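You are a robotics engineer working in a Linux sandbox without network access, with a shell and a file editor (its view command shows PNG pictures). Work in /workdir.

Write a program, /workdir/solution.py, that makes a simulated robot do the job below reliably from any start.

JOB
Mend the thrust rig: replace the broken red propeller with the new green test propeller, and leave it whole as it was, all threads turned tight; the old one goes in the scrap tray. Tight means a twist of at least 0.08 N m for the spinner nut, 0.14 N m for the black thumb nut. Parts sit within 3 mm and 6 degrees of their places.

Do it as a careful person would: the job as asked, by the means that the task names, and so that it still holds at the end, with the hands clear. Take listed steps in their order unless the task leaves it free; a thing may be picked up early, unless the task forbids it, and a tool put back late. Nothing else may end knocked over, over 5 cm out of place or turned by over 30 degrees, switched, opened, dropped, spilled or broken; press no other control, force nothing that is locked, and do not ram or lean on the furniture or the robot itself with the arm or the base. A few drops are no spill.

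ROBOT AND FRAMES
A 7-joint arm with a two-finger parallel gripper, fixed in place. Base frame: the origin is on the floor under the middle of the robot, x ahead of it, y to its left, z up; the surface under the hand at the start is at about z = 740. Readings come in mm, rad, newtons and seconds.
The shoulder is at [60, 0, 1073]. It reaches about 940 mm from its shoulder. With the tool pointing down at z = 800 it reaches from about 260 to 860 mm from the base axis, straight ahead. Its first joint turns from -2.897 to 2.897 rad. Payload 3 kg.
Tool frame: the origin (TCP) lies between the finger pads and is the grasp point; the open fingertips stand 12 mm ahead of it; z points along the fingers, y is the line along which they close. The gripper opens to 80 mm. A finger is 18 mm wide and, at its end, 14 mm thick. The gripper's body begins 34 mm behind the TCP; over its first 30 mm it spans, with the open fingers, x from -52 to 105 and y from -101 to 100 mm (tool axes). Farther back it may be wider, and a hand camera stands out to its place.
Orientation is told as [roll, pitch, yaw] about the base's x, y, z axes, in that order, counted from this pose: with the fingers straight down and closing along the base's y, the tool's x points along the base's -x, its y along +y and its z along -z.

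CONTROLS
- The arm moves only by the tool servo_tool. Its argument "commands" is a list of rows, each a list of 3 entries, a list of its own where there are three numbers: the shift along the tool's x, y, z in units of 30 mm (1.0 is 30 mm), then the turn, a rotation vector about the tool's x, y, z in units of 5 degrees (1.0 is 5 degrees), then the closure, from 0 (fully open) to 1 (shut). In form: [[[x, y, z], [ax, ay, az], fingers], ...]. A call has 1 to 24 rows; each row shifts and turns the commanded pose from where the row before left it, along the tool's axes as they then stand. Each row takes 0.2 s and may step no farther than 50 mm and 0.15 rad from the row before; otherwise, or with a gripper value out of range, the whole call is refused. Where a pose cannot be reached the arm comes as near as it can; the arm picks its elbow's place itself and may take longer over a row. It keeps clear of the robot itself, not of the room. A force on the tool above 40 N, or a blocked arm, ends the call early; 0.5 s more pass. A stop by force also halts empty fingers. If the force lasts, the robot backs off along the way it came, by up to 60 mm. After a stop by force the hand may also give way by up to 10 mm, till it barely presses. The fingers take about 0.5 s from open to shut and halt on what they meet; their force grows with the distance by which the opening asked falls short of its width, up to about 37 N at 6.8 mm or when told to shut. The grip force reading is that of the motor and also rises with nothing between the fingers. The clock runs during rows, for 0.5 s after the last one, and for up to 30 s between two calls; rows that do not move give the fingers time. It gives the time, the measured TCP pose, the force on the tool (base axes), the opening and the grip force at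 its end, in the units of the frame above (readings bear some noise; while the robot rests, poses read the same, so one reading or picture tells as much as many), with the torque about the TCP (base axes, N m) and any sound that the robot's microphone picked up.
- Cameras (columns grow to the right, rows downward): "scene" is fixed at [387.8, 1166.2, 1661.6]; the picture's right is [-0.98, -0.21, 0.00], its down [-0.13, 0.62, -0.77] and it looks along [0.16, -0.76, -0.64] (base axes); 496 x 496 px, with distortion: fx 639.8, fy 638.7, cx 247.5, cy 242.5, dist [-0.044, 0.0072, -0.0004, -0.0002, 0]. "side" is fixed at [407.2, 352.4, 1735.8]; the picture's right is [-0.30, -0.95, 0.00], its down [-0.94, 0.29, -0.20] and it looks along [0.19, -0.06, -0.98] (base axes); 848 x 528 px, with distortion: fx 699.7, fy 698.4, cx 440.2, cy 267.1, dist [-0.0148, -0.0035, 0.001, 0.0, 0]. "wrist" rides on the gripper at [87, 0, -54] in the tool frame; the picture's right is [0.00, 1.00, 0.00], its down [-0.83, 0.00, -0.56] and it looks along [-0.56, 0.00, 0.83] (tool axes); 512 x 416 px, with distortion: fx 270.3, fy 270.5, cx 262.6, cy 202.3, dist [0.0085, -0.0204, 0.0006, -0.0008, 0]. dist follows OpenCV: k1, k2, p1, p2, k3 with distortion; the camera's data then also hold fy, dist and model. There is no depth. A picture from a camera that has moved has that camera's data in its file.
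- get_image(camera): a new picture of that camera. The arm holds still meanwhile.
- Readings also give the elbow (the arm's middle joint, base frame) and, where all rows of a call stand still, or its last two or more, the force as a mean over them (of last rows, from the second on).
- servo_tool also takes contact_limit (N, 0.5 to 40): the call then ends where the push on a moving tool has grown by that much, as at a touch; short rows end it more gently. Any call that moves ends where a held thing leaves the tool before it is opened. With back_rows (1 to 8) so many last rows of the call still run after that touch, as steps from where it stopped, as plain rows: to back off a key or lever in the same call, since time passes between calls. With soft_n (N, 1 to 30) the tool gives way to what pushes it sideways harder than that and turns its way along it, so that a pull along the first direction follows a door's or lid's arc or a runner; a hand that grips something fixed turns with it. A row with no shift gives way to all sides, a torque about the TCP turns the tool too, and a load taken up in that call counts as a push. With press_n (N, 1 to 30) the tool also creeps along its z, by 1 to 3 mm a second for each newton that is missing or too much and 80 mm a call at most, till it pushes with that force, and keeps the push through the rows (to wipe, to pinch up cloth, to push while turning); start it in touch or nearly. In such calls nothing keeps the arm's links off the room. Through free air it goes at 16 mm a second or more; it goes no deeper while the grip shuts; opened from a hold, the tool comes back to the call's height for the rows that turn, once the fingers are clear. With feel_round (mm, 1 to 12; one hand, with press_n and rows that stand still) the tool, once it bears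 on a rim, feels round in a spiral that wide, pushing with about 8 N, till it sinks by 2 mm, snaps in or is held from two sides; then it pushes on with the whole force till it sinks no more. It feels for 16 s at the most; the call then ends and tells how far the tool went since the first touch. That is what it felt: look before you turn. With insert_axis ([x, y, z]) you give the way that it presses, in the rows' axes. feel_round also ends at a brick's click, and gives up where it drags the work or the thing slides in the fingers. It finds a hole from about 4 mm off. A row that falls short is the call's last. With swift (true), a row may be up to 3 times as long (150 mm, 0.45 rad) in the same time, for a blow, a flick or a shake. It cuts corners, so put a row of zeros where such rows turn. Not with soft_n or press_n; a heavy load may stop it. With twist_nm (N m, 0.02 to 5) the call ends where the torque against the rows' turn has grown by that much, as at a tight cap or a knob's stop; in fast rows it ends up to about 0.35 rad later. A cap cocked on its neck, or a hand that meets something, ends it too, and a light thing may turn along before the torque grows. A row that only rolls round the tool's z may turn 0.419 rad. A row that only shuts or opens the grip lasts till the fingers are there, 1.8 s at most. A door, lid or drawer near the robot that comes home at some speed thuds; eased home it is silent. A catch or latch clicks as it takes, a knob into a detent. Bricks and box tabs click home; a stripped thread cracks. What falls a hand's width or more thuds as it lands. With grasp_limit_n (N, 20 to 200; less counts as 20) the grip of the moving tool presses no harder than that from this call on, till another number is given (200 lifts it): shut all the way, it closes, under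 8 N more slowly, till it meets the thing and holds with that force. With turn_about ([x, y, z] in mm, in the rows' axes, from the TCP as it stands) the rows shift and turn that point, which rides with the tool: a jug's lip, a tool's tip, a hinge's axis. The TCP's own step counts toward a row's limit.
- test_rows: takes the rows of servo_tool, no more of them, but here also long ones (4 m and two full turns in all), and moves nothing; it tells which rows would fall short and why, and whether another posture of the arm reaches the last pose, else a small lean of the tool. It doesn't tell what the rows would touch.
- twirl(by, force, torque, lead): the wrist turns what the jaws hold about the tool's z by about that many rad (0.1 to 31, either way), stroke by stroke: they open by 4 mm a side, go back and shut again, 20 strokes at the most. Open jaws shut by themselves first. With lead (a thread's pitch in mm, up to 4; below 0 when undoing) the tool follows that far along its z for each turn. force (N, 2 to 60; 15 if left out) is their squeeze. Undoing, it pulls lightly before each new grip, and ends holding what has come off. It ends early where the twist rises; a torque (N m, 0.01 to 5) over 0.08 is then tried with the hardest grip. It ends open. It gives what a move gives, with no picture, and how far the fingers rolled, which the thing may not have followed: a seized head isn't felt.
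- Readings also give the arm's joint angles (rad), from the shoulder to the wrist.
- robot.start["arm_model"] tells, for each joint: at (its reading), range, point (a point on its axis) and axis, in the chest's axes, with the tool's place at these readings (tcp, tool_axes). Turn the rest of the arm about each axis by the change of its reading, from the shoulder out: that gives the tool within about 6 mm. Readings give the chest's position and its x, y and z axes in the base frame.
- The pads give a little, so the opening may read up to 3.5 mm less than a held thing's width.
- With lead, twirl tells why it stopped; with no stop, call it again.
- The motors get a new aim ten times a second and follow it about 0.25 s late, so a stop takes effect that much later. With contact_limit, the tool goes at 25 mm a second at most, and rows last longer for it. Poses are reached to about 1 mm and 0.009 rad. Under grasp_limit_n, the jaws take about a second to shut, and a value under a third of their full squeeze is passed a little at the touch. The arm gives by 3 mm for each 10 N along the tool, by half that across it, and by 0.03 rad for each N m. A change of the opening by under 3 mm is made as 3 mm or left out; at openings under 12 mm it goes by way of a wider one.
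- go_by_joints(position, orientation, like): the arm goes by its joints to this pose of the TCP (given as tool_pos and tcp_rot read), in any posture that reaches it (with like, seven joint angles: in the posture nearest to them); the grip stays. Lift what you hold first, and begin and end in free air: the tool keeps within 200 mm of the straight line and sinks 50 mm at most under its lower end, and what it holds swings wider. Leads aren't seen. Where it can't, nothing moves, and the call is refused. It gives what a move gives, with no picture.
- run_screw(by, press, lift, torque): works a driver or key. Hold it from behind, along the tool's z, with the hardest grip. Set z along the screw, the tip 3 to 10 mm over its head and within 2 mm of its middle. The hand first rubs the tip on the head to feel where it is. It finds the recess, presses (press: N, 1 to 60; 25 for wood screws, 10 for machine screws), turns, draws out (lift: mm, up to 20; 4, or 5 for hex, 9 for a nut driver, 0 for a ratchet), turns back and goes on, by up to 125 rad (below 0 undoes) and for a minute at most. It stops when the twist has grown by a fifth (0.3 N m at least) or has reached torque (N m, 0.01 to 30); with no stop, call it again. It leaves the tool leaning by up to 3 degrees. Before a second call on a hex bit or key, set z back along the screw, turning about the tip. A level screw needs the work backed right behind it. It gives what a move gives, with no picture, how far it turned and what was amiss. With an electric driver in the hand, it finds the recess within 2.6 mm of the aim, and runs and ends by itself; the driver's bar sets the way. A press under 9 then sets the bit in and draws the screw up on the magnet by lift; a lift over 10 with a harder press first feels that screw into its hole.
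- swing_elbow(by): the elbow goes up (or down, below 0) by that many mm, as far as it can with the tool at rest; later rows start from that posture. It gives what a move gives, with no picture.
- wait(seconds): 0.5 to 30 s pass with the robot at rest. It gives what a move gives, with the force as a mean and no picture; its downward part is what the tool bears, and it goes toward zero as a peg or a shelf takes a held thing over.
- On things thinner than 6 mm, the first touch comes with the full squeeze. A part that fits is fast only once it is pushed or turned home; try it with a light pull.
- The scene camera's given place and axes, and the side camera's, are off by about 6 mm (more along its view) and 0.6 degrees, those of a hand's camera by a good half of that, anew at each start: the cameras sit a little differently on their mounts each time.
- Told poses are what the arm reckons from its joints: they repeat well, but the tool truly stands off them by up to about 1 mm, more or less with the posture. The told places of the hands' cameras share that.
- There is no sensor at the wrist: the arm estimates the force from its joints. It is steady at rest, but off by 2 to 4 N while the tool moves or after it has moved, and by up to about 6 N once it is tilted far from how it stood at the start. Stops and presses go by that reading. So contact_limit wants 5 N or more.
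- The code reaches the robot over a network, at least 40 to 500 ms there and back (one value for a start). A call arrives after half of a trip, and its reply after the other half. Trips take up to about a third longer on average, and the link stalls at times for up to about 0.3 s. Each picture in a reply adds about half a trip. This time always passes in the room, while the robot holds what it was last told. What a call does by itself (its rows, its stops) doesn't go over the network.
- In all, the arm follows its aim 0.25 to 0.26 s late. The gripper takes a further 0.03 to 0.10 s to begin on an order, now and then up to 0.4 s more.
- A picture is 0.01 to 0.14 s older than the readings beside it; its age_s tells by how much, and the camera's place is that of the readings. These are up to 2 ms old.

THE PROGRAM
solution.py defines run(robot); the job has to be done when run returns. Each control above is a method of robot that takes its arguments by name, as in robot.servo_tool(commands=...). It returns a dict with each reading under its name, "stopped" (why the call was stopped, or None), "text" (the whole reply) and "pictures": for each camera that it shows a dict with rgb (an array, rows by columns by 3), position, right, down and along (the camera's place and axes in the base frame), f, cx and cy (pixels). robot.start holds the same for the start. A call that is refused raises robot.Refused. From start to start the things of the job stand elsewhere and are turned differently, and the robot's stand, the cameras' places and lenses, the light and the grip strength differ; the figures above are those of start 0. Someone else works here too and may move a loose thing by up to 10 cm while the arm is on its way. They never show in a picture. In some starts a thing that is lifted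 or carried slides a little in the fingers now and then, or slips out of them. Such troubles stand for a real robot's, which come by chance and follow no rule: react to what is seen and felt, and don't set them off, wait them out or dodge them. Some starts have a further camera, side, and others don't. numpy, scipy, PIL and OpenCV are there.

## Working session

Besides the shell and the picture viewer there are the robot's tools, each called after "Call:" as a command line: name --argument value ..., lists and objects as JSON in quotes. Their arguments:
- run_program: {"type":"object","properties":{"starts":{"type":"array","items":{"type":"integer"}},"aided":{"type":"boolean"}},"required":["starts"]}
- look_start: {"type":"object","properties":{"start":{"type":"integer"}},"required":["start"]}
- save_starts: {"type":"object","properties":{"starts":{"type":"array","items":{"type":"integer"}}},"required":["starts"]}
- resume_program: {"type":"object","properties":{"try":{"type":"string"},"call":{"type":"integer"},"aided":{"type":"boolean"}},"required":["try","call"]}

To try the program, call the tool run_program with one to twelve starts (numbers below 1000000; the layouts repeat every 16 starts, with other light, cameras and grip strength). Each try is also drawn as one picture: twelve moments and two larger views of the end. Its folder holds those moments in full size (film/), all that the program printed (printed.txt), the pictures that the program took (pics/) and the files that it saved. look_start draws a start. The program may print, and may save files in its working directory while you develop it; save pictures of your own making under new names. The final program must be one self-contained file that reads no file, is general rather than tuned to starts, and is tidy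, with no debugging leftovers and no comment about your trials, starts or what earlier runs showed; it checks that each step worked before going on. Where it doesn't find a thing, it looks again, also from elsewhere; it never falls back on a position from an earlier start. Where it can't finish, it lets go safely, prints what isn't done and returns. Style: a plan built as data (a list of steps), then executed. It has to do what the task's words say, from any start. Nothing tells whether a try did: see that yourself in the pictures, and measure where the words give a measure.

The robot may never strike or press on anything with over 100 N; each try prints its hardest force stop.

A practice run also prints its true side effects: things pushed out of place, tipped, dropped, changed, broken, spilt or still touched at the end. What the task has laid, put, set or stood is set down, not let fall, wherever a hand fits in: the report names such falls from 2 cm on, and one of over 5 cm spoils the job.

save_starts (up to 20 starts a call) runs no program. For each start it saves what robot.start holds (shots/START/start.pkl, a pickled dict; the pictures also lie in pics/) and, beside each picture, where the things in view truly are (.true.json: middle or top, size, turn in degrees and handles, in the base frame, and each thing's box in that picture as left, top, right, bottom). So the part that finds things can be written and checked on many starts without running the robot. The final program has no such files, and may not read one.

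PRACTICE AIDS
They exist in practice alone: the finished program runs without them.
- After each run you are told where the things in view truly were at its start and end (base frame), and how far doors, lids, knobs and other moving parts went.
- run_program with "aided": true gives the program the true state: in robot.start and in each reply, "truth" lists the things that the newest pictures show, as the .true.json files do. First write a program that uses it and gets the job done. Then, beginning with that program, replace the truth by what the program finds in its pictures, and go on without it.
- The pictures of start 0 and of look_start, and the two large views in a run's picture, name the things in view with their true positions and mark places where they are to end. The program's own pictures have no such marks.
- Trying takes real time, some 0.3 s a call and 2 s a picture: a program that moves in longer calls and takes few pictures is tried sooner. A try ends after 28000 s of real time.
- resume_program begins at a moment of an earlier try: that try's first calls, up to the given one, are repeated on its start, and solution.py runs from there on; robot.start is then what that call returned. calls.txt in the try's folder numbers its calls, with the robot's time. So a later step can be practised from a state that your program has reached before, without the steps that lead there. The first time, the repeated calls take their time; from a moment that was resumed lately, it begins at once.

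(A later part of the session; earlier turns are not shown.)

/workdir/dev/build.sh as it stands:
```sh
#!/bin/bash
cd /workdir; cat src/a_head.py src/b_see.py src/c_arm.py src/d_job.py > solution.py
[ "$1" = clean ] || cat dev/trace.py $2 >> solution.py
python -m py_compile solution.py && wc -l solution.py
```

```bash
cd /workdir && grep -v "rise<\|travel<\|overviews\|touch" runs/056_start433/log.txt | sed -n '/#### scrap/,$p' | cut -c1-230 | head -64
```

```text
#### scrap t=1013
  26 1015.5 v010 look<look_at<confirm wrist [('scrap tra', [579, 241, 755], -177, 0)]
            = find_tray Sighting(place=([579.92, 240.57, 762.3 ]), yaw=0.06981317007977318, score=0.7983635067939758, length=0.0, width=0.0)
  28 1018.2 v011 look<look_at<confirm wrist [('broken re', [529, 85, 747], 165, 90)]
            = find_propeller Sighting(place=([516.38,  87.52, 745.3 ]), yaw=2.873302140800577, score=(1.0), length=(96.38221858458809), width=(12.402075224514213))
            = roomiest (([516.38,  87.52, 753.8 ]), -0.2682905127892159, ([-0., -0.,  0.]))
  29 1022.4 reach_for<grab<lay_free  [492.8  66.5 929.6] y0.16 [ 0.3 -0.1] F [-0.4  0.8 -0.8] Tz -0.04 op 29.2 g 0.0 q0.3,-0.1,-0.1,-0.0 
  33 1033.9 reach_for<grab<lay_free conta=7 [516.4  86.9 756.8] y-0.27 [-0.2  0.3] F [ 2.7  1.7 -1.4] Tz 0.03 op 29.2 g 0.0 q0.3,0.5,-0.1,0.1 
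  36 1038.1 grip<grab<lay_free grasp=20 [516.4  86.5 752.8] y-0.27 [-0.2  0.3] F [ 1.2  2.5 -0.5] Tz 0.03 op 8.9 g 30.5 q0.3,0.5,-0.1,0.1 
  37 1038.1 v012 look<grab<lay_free wrist [('broken re', [529, 84, 747], 165, 90)]
  38 1039.7 lift<grab<lay_free conta=18 [516.1  86.7 760.5] y-0.27 [-0.2  0.3] F [ 0.9  1.3 -1.9] Tz 0.13 op 8.9 g 31.0 q0.3,0.4,-0.1,0.1 
  39 1039.7 v013 look<grab<lay_free wrist [('broken re', [528, 84, 755], 165, 90)]
            = free_spot [415.12 110.97 740.3 ]
            = roomiest (([415.42, 110.95, 752.79]), (-0.2682905127892159), ([-0.  ,  0.01,  0.  ]))
  40 1043.6 carry<lower_onto<set_aside  [415.8 111.1 783.4] y-0.26 [-0.3  0.1] F [ 0.6  0.6 -0.2] Tz 0.01 op 8.9 g 31.2 q0.4,0.2,-0.1,0.1 
  46 1055.4 v014 look<set_aside<lay_free wrist [('broken re', [428, 108, 747], 165, 90)]
  47 1056.8 let_go<set_aside<lay_free  [415.5 110.5 752.9] y-0.26 [-0.2  0.2] F [ 1.9 -1.   0.3] Tz 0.17 op 27.8 g 0.1 q0.3,0.4,-0.0,0.1 
  48 1058.6 creep<let_go<set_aside conta=12 [415.5 110.6 776. ] y-0.26 [-0.2  0.2] F [ 2.   1.2 -0.2] Tz 0.03 op 27.8 g 0.1 q0.4,0.3,-0.0,0.1 
  49 1058.6 v015 look<set_aside<lay_free wrist [('broken re', [428, 108, 747], 165, 90)]
  52 1063.8 v016 look<look_at<confirm wrist [('broken re', [428, 108, 747], 165, 90)]
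            = find_propeller Sighting(place=([415.42, 110.06, 745.3 ]), yaw=2.874888273314895, score=(1.0), length=(93.31729748094507), width=(12.412540679164906))
  53 1066.0 feel_top<lay_flat<pick_propeller  [389.3 101.7 929.7] y0.30 [ 0.2 -0.1] F [ 1.5 -0.2  0.4] Tz 0.11 op 0.0 g 0.0 q0.5,-0.4,-0.2,-0.1 
            = feel_top 755.0
            = roomiest (([415.15, 109.06, 765.37]), (1.3040919465199985), ([ 0.34, -0.09,  0.  ]))
  61 1082.3 reach_for<lay_flat<pick_propeller  [415.6 110.1 904.8] y0.30 [-0.1  0.2] F [ 1.   2.  -1.8] Tz -0.09 op 0.0 g 0.0 q0.5,-0.2,-0.2,-0.1 
  65 1096.3 reach_for<lay_flat<pick_propeller conta=7 [414.7 108.3 768.3] y1.31 [19.2 -5.2] F [ 2.1 -0.6  0.4] Tz 0.28 op 0.0 g 0.1 q2.4,-0.5,-2.3,0.4 stopped in row 9: the force on the tool changed by as much as was asked; the co
  69 1102.2 draw<lay_flat<pick_propeller press=7 [410.3  91.7 762.3] y1.31 [19.3 -5.2] F [0.2 0.8 0.5] Tz 0.08 op 0.0 g 0.1 q2.4,-0.5,-2.3,0.4 
  73 1114.2 v017 look<look_at<confirm wrist [('broken re', [428, 109, 747], 165, 90)]
            = find_propeller Sighting(place=([413.48, 112.05, 745.3 ]), yaw=2.879283772836726, score=(1.0), length=(90.81006802057153), width=(13.04512007326393))
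  74 1115.3 feel_top<lay_flat<pick_propeller  [384.1  86.2 929.9] y0.26 [-0.2 -0. ] F [1.4 0.7 0.2] Tz 0.02 op 0.0 g 0.0 q0.3,-0.4,-0.1,-0.1 
            = feel_top 754.9
            = roomiest (([413.75, 113.04, 765.37]), (1.3084874460418296), ([-0.34,  0.09, -0.  ]))
  82 1132.1 reach_for<lay_flat<pick_propeller  [412.9 111.9 904.5] y0.31 [ 0.2 -0.2] F [ 0.5  0.1 -1. ] Tz -0.09 op 0.0 g 0.1 q0.4,-0.2,-0.1,-0.0 
  86 1146.0 reach_for<lay_flat<pick_propeller conta=7 [414.3 114.5 768.5] y1.31 [-19.2   5.5] F [-0.2  1.6  0.2] Tz 0.11 op 0.0 g 0.0 q0.4,0.3,-0.1,-0.6 
  90 1151.8 draw<lay_flat<pick_propeller press=7 [418.5 130.7 764.2] y1.31 [-19.2   5.5] F [0.7 1.  0.4] Tz 0.03 op 0.0 g 0.0 q0.4,0.3,-0.0,-0.5 
  94 1163.9 v018 look<look_at<confirm wrist [('broken re', [431, 119, 745], 164, 180)]
            = find_propeller Sighting(place=([429.93, 117.16, 745.3 ]), yaw=2.8718770574229415, score=(1.0), length=(104.38628954266045), width=(16.855775445690405))
  95 1164.9 feel_top<lay_flat<pick_propeller  [392.2 119.7 929.9] y0.35 [0.  0.3] F [ 2.4  1.8 -0.4] Tz 0.11 op 0.0 g 0.0 q0.4,-0.3,-0.0,-0.0 
            = feel_top 748.8
            = roomiest (([429.93, 117.16, 754.  ]), (-0.2697155961668516), ([ 0., -0.,  0.]))
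 105 1187.3 v019 look<look_at<come_close wrist [('broken re', [431, 119, 745], 164, 180)]
            = find_propeller Sighting(place=([427.8 , 118.32, 745.3 ]), yaw=2.874374814488388, score=(1.0), length=(104.55943345217229), width=(15.71343333804224))
 106 1189.0 locate_hub<pick_propeller<hold  [413.5 122.  865. ] y1.32 [0.1 0.1] F [ 1.4  1.2 -0.6] Tz -0.07 op 0.0 g 0.1 q0.4,-0.1,-0.0,0.0 
 107 1191.6 creep<locate_hub<pick_propeller conta=12 [423.   98.7 827.8] y1.31 [0.1 0.1] F [0.8 2.2 0.1] Tz 0.17 op 0.0 g 0.1 q0.3,0.1,-0.0,0.0 
 108 1191.6 v020 look<locate_hub<pick_propeller wrist [('broken re', [431, 119, 745], 164, 180)]
            = find_hole Sighting(place=([419.8 , 120.56, 749.6 ]), yaw=0.0, score=1.2739744186401367, length=0.0, width=0.0)
 109 1193.2 locate_hub<pick_propeller<hold  [423.1  98.6 827.8] y-0.27 [-0.1 -0.1] F [1.  0.6 0.5] Tz -0.14 op 0.0 g 0.1 q0.4,0.1,-0.2,0.0 
 110 1195.2 creep<locate_hub<pick_propeller conta=12 [408.2 123.3 827.5] y-0.26 [-0.1  0. ] F [ 1.7 -0.5 -1.4] Tz 0.01 op 0.0 g 0.1 q0.5,0.1,-0.1,0.0 
 111 1195.2 v021 look<locate_hub<pick_propeller wrist [('broken re', [431, 119, 745], 164, 180)]
            = find_hole Sighting(place=([419.42, 121.19, 749.6 ]), yaw=0.0, score=1.1422460079193115, length=0.0, width=0.0)
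            = locate_hub [419.89 121.06 740.3 ]
 112 1197.0 grip_top<pick_propeller<hold  [420.  119.9 778. ] y-0.26 [ 0. -0.] F [ 0.9  0.5 -0.1] Tz -0.05 op 30.0 g 0.1 q0.4,0.3,-0.1,0.1 
 113 1198.8 creep<grip_top<pick_propeller conta=12 [420.4 120.3 753.8] y-0.26 [ 0. -0.] F [-0.9 -1.5  0.9] Tz 0.10 op 30.0 g 0.1 q0.4,0.4,-0.0,0.2 
 114 1200.3 settle<grip_top<pick_propeller  [419.6 121.1 754.1] y-0.26 [ 0. -0.] F [1.3 0.  0.8] Tz -0.03 op 30.0 g 0.1 q0.4,0.4,-0.0,0.2 
 115 1201.5 grip<shut_on<grip_top grasp=200 [419.6 121.1 754.1] y-0.26 [ 0. -0.] F [ 1.1 -0.   0.8] Tz -0.02 op 13.8 g 44.6 q0.4,0.4,-0.0,0.2 
 116 1201.5 v022 look<pick_propeller<hold wrist [('broken re', [431, 119, 745], 164, 180)]
 117 1203.7 lift<pick_propeller<hold conta=18 [419.8 121.5 767.3] y-0.26 [ 0. -0.] F [2.3 1.1 1.6] Tz -0.21 op 13.8 g 43.7 q0.4,0.3,-0.0,0.1 
 118 1203.7 v023 look<pick_propeller<hold wrist [('broken re', [431, 119, 758], 164, 180)]
            = roomiest (([580.33, 230.57, 758.1 ]), (0.06981317007977318), ([0., 0., 0.]))
 119 1208.1 carry<lower_onto<scrap  [580.8 229.9 804.2] y0.06 [0.1 0.1] F [-0.1  1.5 -0.2] Tz 0.01 op 13.8 g 44.6 q0.5,0.5,-0.1,0.1 
 120 1210.3 creep<lower_onto<scrap conta=12 [580.2 229.9 773. ] y0.06 [0.1 0.1] F [0.7 1.4 0.5] Tz 0.18 op 13.8 g 44.3 q0.5,0.6,-0.1,0.1 
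 124 1216.9 v024 look<scrap wrist [('broken re', [593, 229, 748], 173, 180), ('scrap tra', [579, 241, 755], -177, 0)]
 125 1216.9 v025 look<scrap wrist [('broken re', [593, 229, 748], 173, 180), ('scrap tra', [579, 241, 755], -177, 0)]
 126 1218.5 let_go<scrap  [580.3 229.9 757.8] y0.07 [0.1 0.1] F [1.  0.6 0.3] Tz -0.12 op 27.8 g 0.0 q0.5,0.6,-0.0,0.1 
```

```bash
cd /workdir && grep -n "40 N" runs/056_start433/log.txt | cut -c1-260; sed -n '/^  61 /,/^  74 /p' runs/056_start433/log.txt | cut -c1-200; cat runs/056_start433/printed.txt
```

```text
  61 1082.3 reach_for<lay_flat<pick_propeller  [415.6 110.1 904.8] y0.30 [-0.1  0.2] F [ 1.   2.  -1.8] Tz -0.09 op 0.0 g 0.0 q0.5,-0.2,-0.2,-0.1 
  62 1086.3 travel<reach_for<lay_flat  [400.3  55.4 917.7] y1.31 [19.3 -5.2] F [ 2.5  0.5 -0.1] Tz 0.24 op 0.0 g 0.0 q0.7,-0.5,-0.8,0.0 
  63 1091.8 creep<travel<reach_for conta=12 [411.3  94.2 806.6] y1.31 [19.3 -5.2] F [ 2.  -0.1  0. ] Tz 0.07 op 0.0 g 0.0 q2.1,-0.4,-2.0,0.5 
  64 1093.8 creep<travel<reach_for conta=12 [414.2 104.  779.8] y1.31 [19.2 -5.2] F [ 1.3  0.9 -1.7] Tz 0.17 op 0.0 g 0.0 q2.4,-0.5,-2.2,0.4 
  65 1096.3 reach_for<lay_flat<pick_propeller conta=7 [414.7 108.3 768.3] y1.31 [19.2 -5.2] F [ 2.1 -0.6  0.4] Tz 0.28 op 0.0 g 0.1 q2.4,-0.5,-2.3,0.4 stopped in row 9: the force on the tool changed b
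  66 1097.8 touch<reach_for<lay_flat conta=5 [414.7 108.1 768.2] y1.31 [19.2 -5.2] F [ 2.5 -0.6  0.6] Tz 0.32 op 0.0 g 0.1 q2.4,-0.5,-2.3,0.4 stopped in row 4: the force on the tool changed by as much
  67 1098.8 touch<reach_for<lay_flat  [414.7 107.8 767.9] y1.31 [19.2 -5.3] F [ 1.9 -0.6  6.4] Tz 0.33 op 0.0 g 0.0 q2.4,-0.5,-2.3,0.4 
  68 1099.6 touch<reach_for<lay_flat  [414.7 107.8 768.1] y1.31 [19.2 -5.2] F [ 2.  -0.8  1.3] Tz 0.33 op 0.0 g 0.1 q2.4,-0.5,-2.3,0.4 
            = touch 767.9
  69 1102.2 draw<lay_flat<pick_propeller press=7 [410.3  91.7 762.3] y1.31 [19.3 -5.2] F [0.2 0.8 0.5] Tz 0.08 op 0.0 g 0.1 q2.4,-0.5,-2.3,0.4 
  70 1107.6 creep<rise<travel conta=12 [399.3  50.9 875. ] y1.31 [19.2 -5.2] F [ 1.2  0.2 -0.2] Tz 0.15 op 0.0 g 0.1 q1.0,-0.3,-1.0,0.2 
  71 1110.2 creep<rise<travel conta=12 [395.9  37.1 916.7] y1.31 [19.2 -5.2] F [ 2.6  0.3 -0.5] Tz 0.06 op 0.0 g 0.0 q0.7,-0.5,-0.8,0.0 
  72 1114.2 travel<look_at<confirm  [384.1  86.2 929.9] y0.26 [-0.2 -0. ] F [1.4 0.6 0.1] Tz 0.01 op 0.0 g 0.1 q0.3,-0.4,-0.1,-0.1 
  73 1114.2 v017 look<look_at<confirm wrist [('broken re', [428, 109, 747], 165, 90)]
            = find_propeller Sighting(place=([413.48, 112.05, 745.3 ]), yaw=2.879283772836726, score=(1.0), length=(90.81006802057153), width=(13.04512007326393))
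  74 1115.3 feel_top<lay_flat<pick_propeller  [384.1  86.2 929.9] y0.26 [-0.2 -0. ] F [1.4 0.7 0.2] Tz 0.02 op 0.0 g 0.0 q0.3,-0.4,-0.1,-0.1 
```

```bash
cd /workdir; grep -l "('green tes', \[[0-9, ]*\], -\?[0-9]*, 1[78][0-9])" runs/*/log.txt | head -20; f=$(grep -l "locate_hub.*('green tes', \[[0-9, ]*\], -\?[0-9]*, 1[78][0-9])" runs/*/log.txt | head -1); echo $f; grep "locate_hub.*green" $f | cut -c1-160; ls $(dirname $f) | head -3
```

```text
runs/020_start1/log.txt
runs/020_start14/log.txt
runs/020_start5/log.txt
runs/020_start6/log.txt
runs/023_start3/log.txt
runs/028_start4/log.txt
runs/029_start0/log.txt
runs/029_start12/log.txt
runs/029_start2/log.txt
runs/029_start3/log.txt
runs/029_start4/log.txt
runs/030_start25/log.txt
runs/048_start22/log.txt
runs/023_start3/log.txt
 315  623.2 v062 look<locate_hub<pick_propeller wrist [('green tes', [508, 259, 762], -116, 0), ('p peg', [508, 259, 753], -116, 0)]
 318  626.9 v063 look<locate_hub<pick_propeller wrist [('green tes', [508, 259, 762], -116, 0), ('p peg', [508, 259, 753], -116, 0)]
 420  822.8 v086 look<locate_hub<pick_propeller wrist [('green tes', [415, 129, 745], 28, 180)]
 423  826.5 v087 look<locate_hub<pick_propeller wrist [('green tes', [415, 129, 745], 28, 180)]
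calls.txt
film
film.png
```

```bash
cd /workdir && ls runs/023_start3/*.png 2>/dev/null | head -3; for d in runs/029_start0 runs/029_start12 runs/029_start2 runs/029_start3 runs/029_start4 runs/030_start25 runs/048_start22; do echo $d $(ls $d/v*.png 2>/dev/null | wc -l); grep "look<locate_hub.*green\|come_close.*green" $d/log.txt | cut -c1-130 | head -12; done
```

```text
runs/023_start3/film.png
runs/023_start3/v001.png
runs/023_start3/v002.png
runs/029_start0 235
 325  585.7 v058 look<look_at<come_close wrist [('green tes', [540, 96, 762], -78, 0), ('p peg', [540, 96, 753], -78, 0)]
 328  590.0 v059 look<locate_hub<pick_propeller wrist [('green tes', [540, 96, 762], -78, 0), ('p peg', [540, 96, 753], -78, 0)]
 331  593.6 v060 look<locate_hub<pick_propeller wrist [('green tes', [540, 96, 762], -78, 0), ('p peg', [540, 96, 753], -78, 0)]
 386  688.9 v072 look<look_at<come_close wrist [('green tes', [482, 417, 744], 170, 0)]
 389  693.1 v073 look<locate_hub<pick_propeller wrist [('green tes', [482, 417, 744], 170, 0)]
 392  696.6 v074 look<locate_hub<pick_propeller wrist [('green tes', [482, 417, 744], 170, 0)]
 417  735.4 v081 look<look_at<come_close wrist [('green tes', [355, 625, 744], 170, 0)]
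 420  739.7 v082 look<locate_hub<pick_propeller wrist [('green tes', [355, 625, 744], 170, 0)]
 423  743.4 v083 look<locate_hub<pick_propeller wrist [('green tes', [355, 625, 744], 170, 0)]
 487  858.1 v098 look<look_at<come_close wrist [('green tes', [488, 424, 744], 57, 0)]
 490  862.5 v099 look<locate_hub<pick_propeller wrist [('green tes', [488, 424, 744], 57, 0)]
 493  866.2 v100 look<locate_hub<pick_propeller wrist [('green tes', [488, 424, 744], 57, 0)]
runs/029_start12 225
 293  591.0 v053 look<look_at<come_close wrist [('green tes', [573, 35, 762], -60, 0), ('p peg', [573, 35, 753], -60, 0)]
 296  595.7 v054 look<locate_hub<pick_propeller wrist [('green tes', [573, 35, 762], -60, 0), ('p peg', [573, 35, 753], -60, 0)]
 299  599.7 v055 look<locate_hub<pick_propeller wrist [('green tes', [573, 35, 762], -60, 0), ('p peg', [573, 35, 753], -60, 0)]
 349  684.2 v068 look<look_at<come_close wrist [('green tes', [526, 339, 744], 101, 0), ('spinner n', [454, 267, 750], 172, 0)]
 352  689.1 v069 look<locate_hub<pick_propeller wrist [('green tes', [526, 339, 744], 101, 0), ('spinner n', [454, 267, 750], 172,
 355  693.1 v070 look<locate_hub<pick_propeller wrist [('green tes', [526, 339, 744], 101, 0), ('spinner n', [454, 267, 750], 172,
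 382  741.4 v077 look<look_at<come_close wrist [('green tes', [415, 138, 744], 100, 0)]
 385  746.2 v078 look<locate_hub<pick_propeller wrist [('green tes', [415, 138, 744], 100, 0)]
 388  750.4 v079 look<locate_hub<pick_propeller wrist [('green tes', [415, 138, 744], 100, 0)]
 439  837.3 v092 look<look_at<come_close wrist [('green tes', [534, 430, 745], 31, 180)]
 442  842.3 v093 look<locate_hub<pick_propeller wrist [('green tes', [534, 430, 745], 31, 180)]
 445  846.4 v094 look<locate_hub<pick_propeller wrist [('green tes', [534, 430, 745], 31, 180)]
runs/029_start2 161
 296  604.3 v054 look<look_at<come_close wrist [('green tes', [630, 231, 762], -81, 0), ('p peg', [630, 231, 753], -81, 0)]
 299  609.2 v055 look<locate_hub<pick_propeller wrist [('green tes', [630, 231, 762], -81, 0), ('p peg', [630, 231, 753], -81, 0)]
 302  613.6 v056 look<locate_hub<pick_propeller wrist [('green tes', [630, 231, 762], -81, 0), ('p peg', [630, 231, 753], -81, 0)]
 346  689.7 v068 look<look_at<come_close wrist [('green tes', [578, 408, 744], -83, 0)]
 349  694.7 v069 look<locate_hub<pick_propeller wrist [('green tes', [578, 408, 744], -83, 0)]
 352  698.9 v070 look<locate_hub<pick_propeller wrist [('green tes', [578, 408, 744], -83, 0)]
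 376  739.4 v077 look<look_at<come_close wrist [('green tes', [601, 73, 744], -84, 0)]
 379  744.4 v078 look<locate_hub<pick_propeller wrist [('green tes', [601, 73, 744], -84, 0)]
 382  748.6 v079 look<locate_hub<pick_propeller wrist [('green tes', [601, 73, 744], -84, 0)]
 435  848.1 v093 look<look_at<come_close wrist [('green tes', [599, 478, 745], 173, 175)]
 438  853.0 v094 look<locate_hub<pick_propeller wrist [('green tes', [599, 478, 745], 173, 175)]
 441  857.2 v095 look<locate_hub<pick_propeller wrist [('green tes', [599, 478, 745], 173, 175)]
runs/029_start3 248
 288  554.6 v053 look<look_at<come_close wrist [('green tes', [508, 259, 762], -116, 0), ('p peg', [508, 259, 753], -116, 0)]
 291  559.1 v054 look<locate_hub<pick_propeller wrist [('green tes', [508, 259, 762], -116, 0), ('p peg', [508, 259, 753], -116, 0
 294  562.9 v055 look<locate_hub<pick_propeller wrist [('green tes', [508, 259, 762], -116, 0), ('p peg', [508, 259, 753], -116, 0
 377  694.2 v077 look<look_at<come_close wrist [('green tes', [407, 136, 745], -67, 180)]
 380  698.7 v078 look<locate_hub<pick_propeller wrist [('green tes', [407, 136, 745], -67, 180)]
 383  702.5 v079 look<locate_hub<pick_propeller wrist [('green tes', [407, 136, 745], -67, 180)]
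 432  779.8 v092 look<look_at<come_close wrist [('green tes', [522, 502, 747], -144, 90)]
 435  784.3 v093 look<locate_hub<pick_propeller wrist [('green tes', [522, 502, 747], -144, 90)]
 438  788.0 v094 look<locate_hub<pick_propeller wrist [('green tes', [522, 502, 747], -144, 90)]
 457  819.0 v098 look<look_at<come_close wrist [('green tes', [525, 497, 747], -145, 90)]
 460  823.7 v099 look<locate_hub<pick_propeller wrist [('green tes', [525, 497, 747], -145, 90)]
 463  827.5 v100 look<locate_hub<pick_propeller wrist [('green tes', [525, 497, 747], -145, 90)]
runs/029_start4 262
 294  611.8 v054 look<look_at<come_close wrist [('green tes', [528, 253, 762], -72, 0), ('p peg', [528, 253, 753], -72, 0)]
 297  616.8 v055 look<locate_hub<pick_propeller wrist [('green tes', [528, 253, 762], -72, 0), ('p peg', [528, 253, 753], -72, 0)]
 300  621.0 v056 look<locate_hub<pick_propeller wrist [('green tes', [528, 253, 762], -72, 0), ('p peg', [528, 253, 753], -72, 0)]
 379  758.3 v078 look<look_at<come_close wrist [('green tes', [407, 155, 745], -90, 180)]
 382  763.3 v079 look<locate_hub<pick_propeller wrist [('green tes', [407, 155, 745], -90, 180)]
 385  767.6 v080 look<locate_hub<pick_propeller wrist [('green tes', [407, 155, 745], -90, 180)]
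 687 1439.6 v134 look<look_at<come_close wrist [('green tes', [534, 475, 745], -152, 180)]
 690 1444.6 v135 look<locate_hub<pick_propeller wrist [('green tes', [534, 475, 745], -152, 180)]
 693 1449.0 v136 look<locate_hub<pick_propeller wrist [('green tes', [534, 475, 745], -152, 180)]
 716 1486.3 v143 look<look_at<come_close wrist [('green tes', [408, 154, 745], -152, 180)]
 719 1491.3 v144 look<locate_hub<pick_propeller wrist [('green tes', [408, 154, 745], -152, 180)]
 722 1495.7 v145 look<locate_hub<pick_propeller wrist [('green tes', [408, 154, 745], -152, 180)]
runs/030_start25 217
 289  575.7 v053 look<look_at<come_close wrist [('green tes', [499, 103, 762], -96, 0), ('p peg', [499, 103, 753], -96, 0)]
 292  580.4 v054 look<locate_hub<pick_propeller wrist [('green tes', [499, 103, 762], -96, 0), ('p peg', [499, 103, 753], -96, 0)]
 295  584.4 v055 look<locate_hub<pick_propeller wrist [('green tes', [499, 103, 762], -96, 0), ('p peg', [499, 103, 753], -96, 0)]
 334  652.0 v066 look<look_at<come_close wrist [('green tes', [458, 362, 744], -152, 0), ('black thu', [377, 298, 746], 179, 0)]
 337  656.8 v067 look<locate_hub<pick_propeller wrist [('green tes', [458, 362, 744], -152, 0)]
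 340  660.7 v068 look<locate_hub<pick_propeller wrist [('green tes', [458, 362, 744], -152, 0), ('black thu', [377, 298, 746], 179
 368  714.9 v073 look<look_at<come_close wrist [('green tes', [435, -6, 744], -164, 0)]
 371  719.6 v074 look<locate_hub<pick_propeller wrist [('green tes', [435, -6, 744], -164, 0)]
 374  723.5 v075 look<locate_hub<pick_propeller wrist [('green tes', [435, -6, 744], -164, 0)]
 406  776.1 v082 look<look_at<come_close wrist [('green tes', [434, -18, 744], -164, 0)]
 409  780.8 v083 look<locate_hub<pick_propeller wrist [('green tes', [434, -18, 744], -164, 0)]
 412  784.9 v084 look<locate_hub<pick_propeller wrist [('green tes', [434, -18, 744], -164, 0)]
runs/048_start22 110
 291  630.7 v053 look<look_at<come_close wrist [('green tes', [660, 73, 762], -91, 0), ('p peg', [660, 73, 753], -91, 0)]
 294  636.0 v054 look<locate_hub<pick_propeller wrist [('green tes', [660, 73, 762], -91, 0), ('p peg', [660, 73, 753], -91, 0)]
 297  640.5 v055 look<locate_hub<pick_propeller wrist [('green tes', [660, 73, 762], -91, 0), ('p peg', [660, 73, 753], -91, 0)]
 325  696.5 v061 look<look_at<come_close wrist [('green tes', [593, 135, 745], -54, 177), ('p guard', [550, 233, 751], -91, 0)]
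 328  701.6 v062 look<locate_hub<pick_propeller wrist [('green tes', [593, 135, 745], -54, 177)]
 331  706.1 v063 look<locate_hub<pick_propeller wrist [('green tes', [593, 135, 745], -54, 177), ('p guard', [550, 233, 751], -91,
```

```bash
cd /workdir && python - <<'EOF'
import cv2, numpy as np
fs = ['runs/029_start12/v0%d.png' % n for n in (69, 70, 78, 79, 93, 94)] + ['runs/029_start2/v0%d.png' % n for n in (69,70,94,95)]+['runs/029_start12/v0%d.png' % n for n in (54,55)]
ims = []
for f in fs:
    im = cv2.imread(f); r, g, b = im[..., 2].astype(int), im[..., 1].astype(int), im[..., 0].astype(int)
    m = (g - r > 25) & (g - b > 10); ys, xs = np.nonzero(m); cy, cx = int(np.median(ys)), int(np.median(xs))
    c = cv2.getRectSubPix(im, (250, 250), (cx, cy)); c = cv2.resize(c, None, fx=1.5, fy=1.5, interpolation=cv2.INTER_CUBIC)
    cv2.putText(c, f[9:], (5, 15), 0, 0.5, (255, 255, 255), 1); ims.append(c)
cv2.imwrite('view/flip.png', np.vstack([np.hstack(ims[i:i + 4]) for i in (0, 4, 8)]))
EOF
```

```text
(no output)
```

View /workdir/view/flip.png

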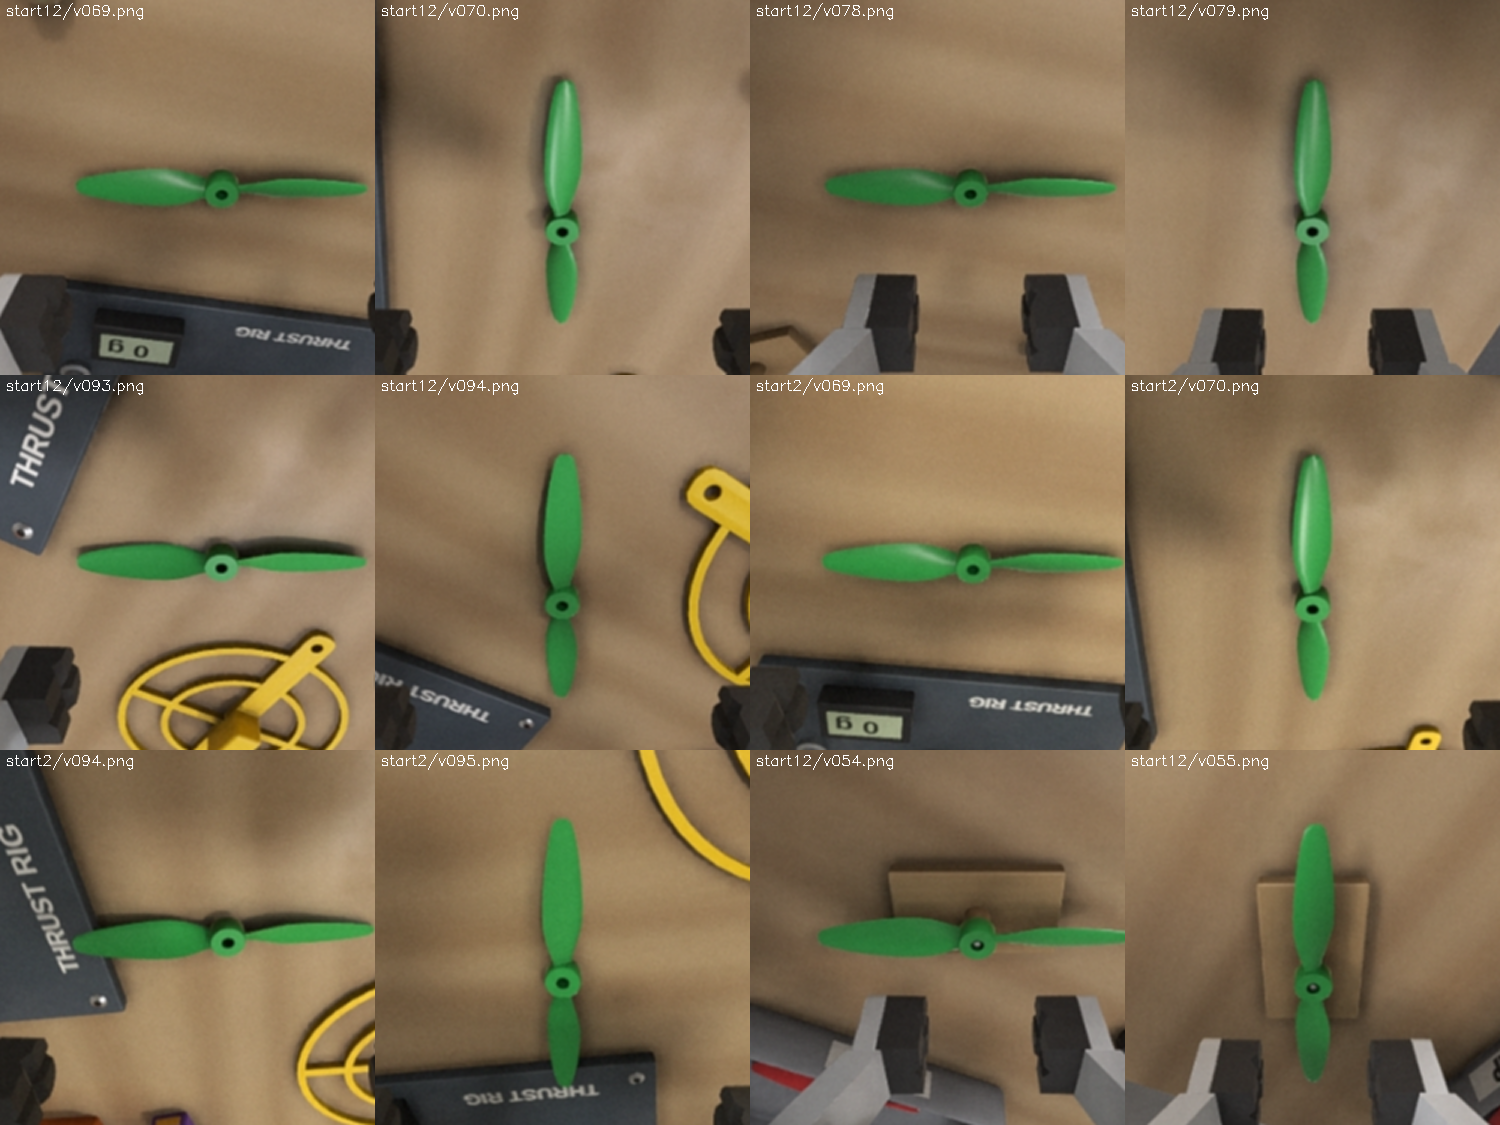

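```bash
cd /workdir && dev/build.sh clean && awk 'length>120' solution.py | wc -l; python -m pyflakes solution.py 2>&1 | head; grep -n "open(\|pickle\|truth\|imwrite\|#" solution.py | cut -c1-170; md5sum solution.py; cp solution.py keep/cand_057.py
```

```text
1857 solution.py
0
python3.13: No module named pyflakes
18:# The rig, as built.
19:BENCH = 740.0                      # first guess; a touch on the guard sets it right
20:GUARD_SEAT = 99.0                  # the guard's underside on its posts
30:LEAD = 0.8                         # of all three threads
32:# Upright solids: x and y of the middle, half length, half width, rounding, bottom, top. The rig's x points back.
40:CLUTTER = 38.0                     # the height allowed for whatever else lies on the bench
42:# The hand, as boxes in its own frame that reach back without end: x from and to, y from and to, the front's z.
45:TIP = 12.0                         # fingertips ahead of the TCP
46:MARGIN = 16.0                      # how much wider than a part the jaws open
47:PITCH_RANGE = (-0.7, 0.52)         # how far the hand can lean back and ahead with its fingers on the bench
48:LIGHT, WRENCH, FIRM = 20, 36, 200  # grip limits: to run a nut down, to pull it up, to carry
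103:# ---------------------------------------------------------------- pictures
379:# ---------------------------------------------------------------- fitting the guard's outline
486:# ---------------------------------------------------------------- the arm
489:TWIST_RANGE = (-1.85, 3.45)        # the hand's yaw less the arm's bearing, as the wrist allows
490:WRIST_BEND = 1.84                  # the forearm's dip and the hand's outward tilt together
721:# ---------------------------------------------------------------- the job
726:    shape: list                    # upright solids on its foot
727:    wide: float                    # between the jaws
729:    middle: float                  # height over its foot at which it shows in a picture
730:    grip: float                    # height of the TCP over its foot
731:    seat: float                    # height of its foot on the rig
732:    reach: float                   # its radius, with the fingers round it
733:    along: float = 0.0             # its place along the guard's bar
734:    door: tuple = (-150, 0, 0)     # from its home to where it is carried on and off the rig, in the rig's axes
735:    across: float = 0.0            # between jaws that stand a quarter turn off, unless it is round
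736:    tight: float = 0.0             # the twist asked for, N m
737:    lead_in: float = 0.0           # height over its seat at which it rests on the bare thread
741:    fell: bool = False             # it has slipped from the fingers, and so may lie anyhow
742:    place: np.ndarray = None       # its foot, where last seen or put
744:    home: np.ndarray = None        # its foot on the rig
745:    spot: np.ndarray = None        # the place on the bench that is kept for it
746:    rise: float = 0.0              # how far a nut stands over its seat
747:    in_hand: np.ndarray = None     # its foot in the hand's frame
748:    askew: float = 0.0             # its yaw less the hand's
749:    lean: np.ndarray = None        # the hand's tilt, at yaw 0, with which it stands upright
750:    sag: float = 0.0               # how far it may hang below its foot in the hand
782:    CLEAR = 165.0                  # height of the TCP at which the hand clears the rig
783:    CONE = 0.45                    # half of a stroke that swings the leaning hand round a nut
794:        self.away = None           # the bearing from the rig's front to its back
795:        self.blade_yaw = None      # how the old blades stood
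797:        self.before = None         # pictures of the rig, and the nuts as they lay in them
800:    # ------------------------------------------------------------ getting about
912:    # ------------------------------------------------------------ looking for things
1033:    # ------------------------------------------------------------ holding and letting go
1124:    # ------------------------------------------------------------ the rig and the bench
1232:    # ------------------------------------------------------------ picking parts up
1530:    # ------------------------------------------------------------ threads
1699:    # ------------------------------------------------------------ the steps of the plan
89fda01ad352633a6a88a5aef9d40166  solution.py
```

Call:
run_program --starts '[501,502,503,504,505,506,507,508,509,510,511,512]'

```text
start 501: the program ran to its end; ended at 1268 s after 629 calls; force stops 0; side effects: none; picture: runs/057_start501/film.png
truly, at the start (base frame, mm): green test propeller middle [650.0, 120.0, 762.0], turned -92.0 degrees; propeller guard middle [725.0, 412.0, 850.0], turned -90.0 degrees; spinner nut middle [725.0, 412.0, 826.0], turned -90.0 degrees; black thumb nut middle [725.0, 330.0, 850.0], turned -90.0 degrees; black thumb nut middle [725.0, 494.0, 850.0], turned -90.0 degrees; broken red propeller middle [734.0, 418.0, 811.0], turned -145.0 degrees; scrap tray top [790.0, 90.0, 744.0], turned -90.0 degrees
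truly, at the end (base frame, mm): green test propeller middle [725.0, 412.0, 811.0], turned -145.0 degrees; propeller guard middle [725.0, 412.0, 850.0], turned -90.0 degrees; spinner nut middle [725.0, 412.0, 826.0], turned 0.0 degrees; black thumb nut middle [725.0, 330.0, 850.0], turned -139.0 degrees; black thumb nut middle [725.0, 494.0, 850.0], turned -36.0 degrees; broken red propeller middle [784.0, 103.0, 748.0], turned -98.0 degrees; scrap tray top [790.0, 90.0, 744.0], turned -90.0 degrees; propeller peg middle [650.0, 120.0, 753.0], turned -92.0 degrees
The rig is mended.

start 502: the program ran to its end; ended at 1418 s after 734 calls; force stops 0; side effects: none; picture: runs/057_start502/film.png
truly, at the start (base frame, mm): green test propeller middle [660.0, 73.0, 762.0], turned -91.0 degrees; propeller guard middle [725.0, 412.0, 850.0], turned -90.0 degrees; spinner nut middle [725.0, 412.0, 826.0], turned -90.0 degrees; black thumb nut middle [725.0, 330.0, 850.0], turned -90.0 degrees; black thumb nut middle [725.0, 494.0, 850.0], turned -90.0 degrees; broken red propeller middle [734.0, 418.0, 811.0], turned -145.0 degrees; scrap tray top [790.0, 90.0, 744.0], turned -90.0 degrees
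truly, at the end (base frame, mm): green test propeller middle [725.0, 412.0, 811.0], turned -144.0 degrees; propeller guard middle [725.0, 412.0, 850.0], turned -90.0 degrees; spinner nut middle [725.0, 412.0, 826.0], turned -4.0 degrees; black thumb nut middle [725.0, 330.0, 850.0], turned -128.0 degrees; black thumb nut middle [725.0, 494.0, 850.0], turned -37.0 degrees; broken red propeller middle [781.0, 102.0, 748.0], turned -93.0 degrees; scrap tray top [790.0, 90.0, 744.0], turned -90.0 degrees; propeller peg middle [660.0, 73.0, 753.0], turned -91.0 degrees
screw the far thumb nut on tight: the far thumb nut did not take the thread
The rig is mended.

start 503: the program ran to its end; ended at 1302 s after 603 calls; force stops 0; side effects: none; picture: runs/057_start503/film.png
truly, at the start (base frame, mm): green test propeller middle [595.0, 191.0, 762.0], turned -122.0 degrees; propeller guard middle [675.0, 462.0, 850.0], turned -90.0 degrees; spinner nut middle [675.0, 462.0, 826.0], turned -90.0 degrees; black thumb nut middle [675.0, 380.0, 850.0], turned -90.0 degrees; black thumb nut middle [675.0, 544.0, 850.0], turned -90.0 degrees; broken red propeller middle [684.0, 468.0, 811.0], turned -145.0 degrees; scrap tray top [729.0, 216.0, 744.0], turned -102.0 degrees
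truly, at the end (base frame, mm): green test propeller middle [675.0, 461.0, 811.0], turned -144.0 degrees; propeller guard middle [675.0, 462.0, 850.0], turned -90.0 degrees; spinner nut middle [675.0, 462.0, 826.0], turned 17.0 degrees; black thumb nut middle [675.0, 380.0, 850.0], turned 138.0 degrees; black thumb nut middle [675.0, 544.0, 850.0], turned -56.0 degrees; broken red propeller middle [722.0, 229.0, 748.0], turned -101.0 degrees; scrap tray top [729.0, 216.0, 744.0], turned -102.0 degrees; propeller peg middle [595.0, 191.0, 753.0], turned -122.0 degrees; scrap tray middle [729.0, 216.0, 755.0], turned -102.0 degrees
The rig is mended.

start 504: the program ran to its end; ended at 1200 s after 620 calls; force stops 0; side effects: none; picture: runs/057_start504/film.png
truly, at the start (base frame, mm): green test propeller middle [593.0, 330.0, 762.0], turned -79.0 degrees; propeller guard middle [433.0, 592.0, 850.0], turned -45.0 degrees; spinner nut middle [433.0, 592.0, 826.0], turned -45.0 degrees; black thumb nut middle [491.0, 534.0, 850.0], turned -45.0 degrees; black thumb nut middle [375.0, 650.0, 850.0], turned -45.0 degrees; broken red propeller middle [435.0, 603.0, 811.0], turned -100.0 degrees; scrap tray top [707.0, 410.0, 744.0], turned -45.0 degrees
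truly, at the end (base frame, mm): green test propeller middle [434.0, 592.0, 811.0], turned -100.0 degrees; propeller guard middle [433.0, 592.0, 850.0], turned -45.0 degrees; spinner nut middle [433.0, 592.0, 826.0], turned 43.0 degrees; black thumb nut middle [491.0, 534.0, 850.0], turned 172.0 degrees; black thumb nut middle [375.0, 650.0, 850.0], turned -156.0 degrees; broken red propeller middle [707.0, 394.0, 748.0], turned 126.0 degrees; scrap tray top [707.0, 410.0, 744.0], turned -45.0 degrees; propeller peg middle [593.0, 330.0, 753.0], turned -79.0 degrees; timer battery middle [219.0, 700.0, 751.0], turned -37.0 degrees
take off the guard: stopped in row 24: the held thing left the tool; the commanded pose is now the measured one
The rig is mended.

start 505: the program ran to its end; ended at 1184 s after 584 calls; force stops 0; side effects: none; picture: runs/057_start505/film.png
truly, at the start (base frame, mm): green test propeller middle [499.0, 103.0, 762.0], turned -96.0 degrees; propeller guard middle [625.0, 362.0, 850.0], turned -90.0 degrees; spinner nut middle [625.0, 362.0, 826.0], turned -90.0 degrees; black thumb nut middle [625.0, 280.0, 850.0], turned -90.0 degrees; black thumb nut middle [625.0, 444.0, 850.0], turned -90.0 degrees; broken red propeller middle [634.0, 368.0, 811.0], turned -145.0 degrees; scrap tray top [690.0, 40.0, 744.0], turned -90.0 degrees; propeller peg middle [499.0, 103.0, 753.0], turned -96.0 degrees; scrap tray middle [690.0, 40.0, 755.0], turned -90.0 degrees
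truly, at the end (base frame, mm): green test propeller middle [625.0, 362.0, 811.0], turned -144.0 degrees; propeller guard middle [625.0, 362.0, 850.0], turned -90.0 degrees; spinner nut middle [625.0, 362.0, 826.0], turned 13.0 degrees; black thumb nut middle [625.0, 280.0, 850.0], turned 150.0 degrees; black thumb nut middle [625.0, 444.0, 850.0], turned -177.0 degrees; broken red propeller middle [681.0, 52.0, 748.0], turned -92.0 degrees; scrap tray top [690.0, 40.0, 744.0], turned -90.0 degrees; propeller peg middle [499.0, 103.0, 753.0], turned -96.0 degrees
The rig is mended.

start 506: the program ran to its end; ended at 1263 s after 666 calls; force stops 0; side effects: none; picture: runs/057_start506/film.png
truly, at the start (base frame, mm): green test propeller middle [334.0, 398.0, 762.0], turned -70.0 degrees; propeller guard middle [292.0, 663.0, 850.0], turned -45.0 degrees; spinner nut middle [292.0, 663.0, 826.0], turned -45.0 degrees; black thumb nut middle [350.0, 605.0, 850.0], turned -45.0 degrees; black thumb nut middle [234.0, 721.0, 850.0], turned -45.0 degrees; broken red propeller middle [294.0, 674.0, 811.0], turned -100.0 degrees; scrap tray top [566.0, 481.0, 744.0], turned -45.0 degrees; propeller peg middle [334.0, 398.0, 753.0], turned -70.0 degrees
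truly, at the end (base frame, mm): green test propeller middle [292.0, 663.0, 811.0], turned -100.0 degrees; propeller guard middle [293.0, 662.0, 850.0], turned -45.0 degrees; spinner nut middle [292.0, 663.0, 826.0], turned 34.0 degrees; black thumb nut middle [350.0, 605.0, 850.0], turned -160.0 degrees; black thumb nut middle [234.0, 721.0, 850.0], turned -100.0 degrees; broken red propeller middle [552.0, 484.0, 748.0], turned -45.0 degrees; scrap tray top [566.0, 481.0, 744.0], turned -45.0 degrees; propeller peg middle [334.0, 398.0, 753.0], turned -70.0 degrees
take off the far thumb nut: stopped in row 15: the held thing left the tool; the commanded pose is now the measured one
take off the far thumb nut: the jaws did not get the far thumb nut
The rig is mended.

start 507: the program ran to its end; ended at 1228 s after 624 calls; force stops 0; side effects: none; picture: runs/057_start507/film.png
truly, at the start (base frame, mm): green test propeller middle [522.0, 187.0, 762.0], turned -116.0 degrees; propeller guard middle [625.0, 412.0, 850.0], turned -90.0 degrees; spinner nut middle [625.0, 412.0, 826.0], turned -90.0 degrees; black thumb nut middle [625.0, 330.0, 850.0], turned -90.0 degrees; black thumb nut middle [625.0, 494.0, 850.0], turned -90.0 degrees; broken red propeller middle [634.0, 418.0, 811.0], turned -145.0 degrees; scrap tray top [690.0, 90.0, 744.0], turned -90.0 degrees
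truly, at the end (base frame, mm): green test propeller middle [625.0, 411.0, 811.0], turned -144.0 degrees; propeller guard middle [626.0, 412.0, 850.0], turned -90.0 degrees; spinner nut middle [625.0, 412.0, 826.0], turned 19.0 degrees; black thumb nut middle [625.0, 330.0, 850.0], turned 159.0 degrees; black thumb nut middle [625.0, 494.0, 850.0], turned -168.0 degrees; broken red propeller middle [680.0, 101.0, 748.0], turned -89.0 degrees; scrap tray top [690.0, 90.0, 744.0], turned -90.0 degrees; propeller peg middle [522.0, 187.0, 753.0], turned -116.0 degrees; scrap tray middle [690.0, 90.0, 755.0], turned -90.0 degrees
take off the far thumb nut: stopped in row 5: the held thing left the tool; the commanded pose is now the measured one
The rig is mended.

start 508: the program ran to its end; ended at 1177 s after 596 calls; force stops 0; side effects: none; picture: runs/057_start508/film.png
truly, at the start (base frame, mm): green test propeller middle [573.0, 35.0, 762.0], turned -60.0 degrees; propeller guard middle [675.0, 362.0, 850.0], turned -90.0 degrees; spinner nut middle [675.0, 362.0, 826.0], turned -90.0 degrees; black thumb nut middle [675.0, 280.0, 850.0], turned -90.0 degrees; black thumb nut middle [675.0, 444.0, 850.0], turned -90.0 degrees; broken red propeller middle [684.0, 368.0, 811.0], turned -145.0 degrees; scrap tray top [740.0, 40.0, 744.0], turned -90.0 degrees; propeller peg middle [573.0, 35.0, 753.0], turned -60.0 degrees
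truly, at the end (base frame, mm): green test propeller middle [676.0, 362.0, 811.0], turned 36.0 degrees; propeller guard middle [675.0, 362.0, 850.0], turned -90.0 degrees; spinner nut middle [675.0, 362.0, 826.0], turned -35.0 degrees; black thumb nut middle [675.0, 280.0, 850.0], turned 117.0 degrees; black thumb nut middle [675.0, 444.0, 850.0], turned 150.0 degrees; broken red propeller middle [729.0, 51.0, 748.0], turned -89.0 degrees; scrap tray top [740.0, 40.0, 744.0], turned -90.0 degrees; propeller peg middle [573.0, 35.0, 753.0], turned -60.0 degrees
The rig is mended.

start 509: the program ran to its end; ended at 1541 s after 719 calls; force stops 0; side effects: none; picture: runs/057_start509/film.png
truly, at the start (base frame, mm): green test propeller middle [513.0, 225.0, 762.0], turned -74.0 degrees; propeller guard middle [675.0, 412.0, 850.0], turned -90.0 degrees; spinner nut middle [675.0, 412.0, 826.0], turned -90.0 degrees; black thumb nut middle [675.0, 330.0, 850.0], turned -90.0 degrees; black thumb nut middle [675.0, 494.0, 850.0], turned -90.0 degrees; broken red propeller middle [684.0, 418.0, 811.0], turned -145.0 degrees; scrap tray top [740.0, 90.0, 744.0], turned -90.0 degrees
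truly, at the end (base frame, mm): green test propeller middle [676.0, 412.0, 811.0], turned -144.0 degrees; propeller guard middle [675.0, 411.0, 850.0], turned -90.0 degrees; spinner nut middle [675.0, 412.0, 826.0], turned -116.0 degrees; black thumb nut middle [675.0, 330.0, 850.0], turned 172.0 degrees; black thumb nut middle [675.0, 494.0, 850.0], turned -154.0 degrees; broken red propeller middle [728.0, 81.0, 748.0], turned 69.0 degrees; scrap tray top [740.0, 90.0, 744.0], turned -90.0 degrees; propeller peg middle [513.0, 225.0, 753.0], turned -74.0 degrees; scrap tray middle [740.0, 90.0, 755.0], turned -90.0 degrees
put the green propeller on the shaft: stopped in row 18: the held thing left the tool; the commanded pose is now the measured one
screw the spinner nut on tight: stopped in row 7: the held thing left the tool; the commanded pose is now the measured one
The rig is mended.

start 510: the program ran to its end; ended at 1302 s after 620 calls; force stops 0; side effects: none; picture: runs/057_start510/film.png
truly, at the start (base frame, mm): green test propeller middle [627.0, 193.0, 762.0], turned -84.0 degrees; propeller guard middle [725.0, 412.0, 850.0], turned -90.0 degrees; spinner nut middle [725.0, 412.0, 826.0], turned -90.0 degrees; black thumb nut middle [725.0, 330.0, 850.0], turned -90.0 degrees; black thumb nut middle [725.0, 494.0, 850.0], turned -90.0 degrees; broken red propeller middle [734.0, 418.0, 811.0], turned -145.0 degrees; scrap tray top [782.0, 176.0, 744.0], turned 98.0 degrees
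truly, at the end (base frame, mm): green test propeller middle [725.0, 413.0, 811.0], turned -144.0 degrees; propeller guard middle [725.0, 412.0, 850.0], turned -90.0 degrees; spinner nut middle [725.0, 412.0, 826.0], turned -43.0 degrees; black thumb nut middle [725.0, 330.0, 850.0], turned 155.0 degrees; black thumb nut middle [725.0, 494.0, 850.0], turned -51.0 degrees; broken red propeller middle [775.0, 187.0, 748.0], turned -94.0 degrees; scrap tray top [782.0, 176.0, 744.0], turned 98.0 degrees; propeller peg middle [627.0, 193.0, 753.0], turned -84.0 degrees; scrap tray middle [782.0, 176.0, 755.0], turned 98.0 degrees
The rig is mended.

start 511: the program ran to its end; ended at 1461 s after 743 calls; force stops 0; side effects: none; picture: runs/057_start511/film.png
truly, at the start (base frame, mm): green test propeller middle [500.0, 397.0, 762.0], turned -36.0 degrees; propeller guard middle [363.0, 663.0, 850.0], turned -45.0 degrees; spinner nut middle [363.0, 663.0, 826.0], turned -45.0 degrees; black thumb nut middle [421.0, 605.0, 850.0], turned -45.0 degrees; black thumb nut middle [305.0, 721.0, 850.0], turned -45.0 degrees; broken red propeller middle [365.0, 674.0, 811.0], turned -100.0 degrees; scrap tray top [636.0, 481.0, 744.0], turned -45.0 degrees
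truly, at the end (base frame, mm): green test propeller middle [363.0, 662.0, 811.0], turned -100.0 degrees; propeller guard middle [362.0, 663.0, 850.0], turned -45.0 degrees; spinner nut middle [363.0, 663.0, 826.0], turned -97.0 degrees; black thumb nut middle [421.0, 605.0, 850.0], turned -174.0 degrees; black thumb nut middle [305.0, 721.0, 850.0], turned -140.0 degrees; broken red propeller middle [621.0, 481.0, 748.0], turned -44.0 degrees; scrap tray top [636.0, 481.0, 744.0], turned -45.0 degrees; propeller peg middle [500.0, 397.0, 753.0], turned -36.0 degrees
screw the spinner nut on tight: the spinner nut did not take the thread
The rig is mended.

start 512: the program ran to its end; ended at 1533 s after 660 calls; force stops 0; side effects: none; picture: runs/057_start512/film.png
truly, at the start (base frame, mm): green test propeller middle [540.0, 96.0, 762.0], turned -78.0 degrees; propeller guard middle [625.0, 412.0, 850.0], turned -90.0 degrees; spinner nut middle [625.0, 412.0, 826.0], turned -90.0 degrees; black thumb nut middle [625.0, 330.0, 850.0], turned -90.0 degrees; black thumb nut middle [625.0, 494.0, 850.0], turned -90.0 degrees; broken red propeller middle [634.0, 418.0, 811.0], turned -145.0 degrees; scrap tray top [686.0, 221.0, 744.0], turned 92.0 degrees
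truly, at the end (base frame, mm): green test propeller middle [625.0, 412.0, 811.0], turned -144.0 degrees; propeller guard middle [625.0, 412.0, 850.0], turned -90.0 degrees; spinner nut middle [625.0, 412.0, 826.0], turned -10.0 degrees; black thumb nut middle [625.0, 330.0, 850.0], turned -128.0 degrees; black thumb nut middle [625.0, 494.0, 850.0], turned -76.0 degrees; broken red propeller middle [677.0, 235.0, 748.0], turned -88.0 degrees; scrap tray top [686.0, 221.0, 744.0], turned 92.0 degrees; propeller peg middle [540.0, 96.0, 753.0], turned -78.0 degrees; scrap tray middle [686.0, 221.0, 755.0], turned 92.0 degrees
screw the far thumb nut on tight: stopped in row 8: the held thing left the tool; the commanded pose is now the measured one
The rig is mended.
```

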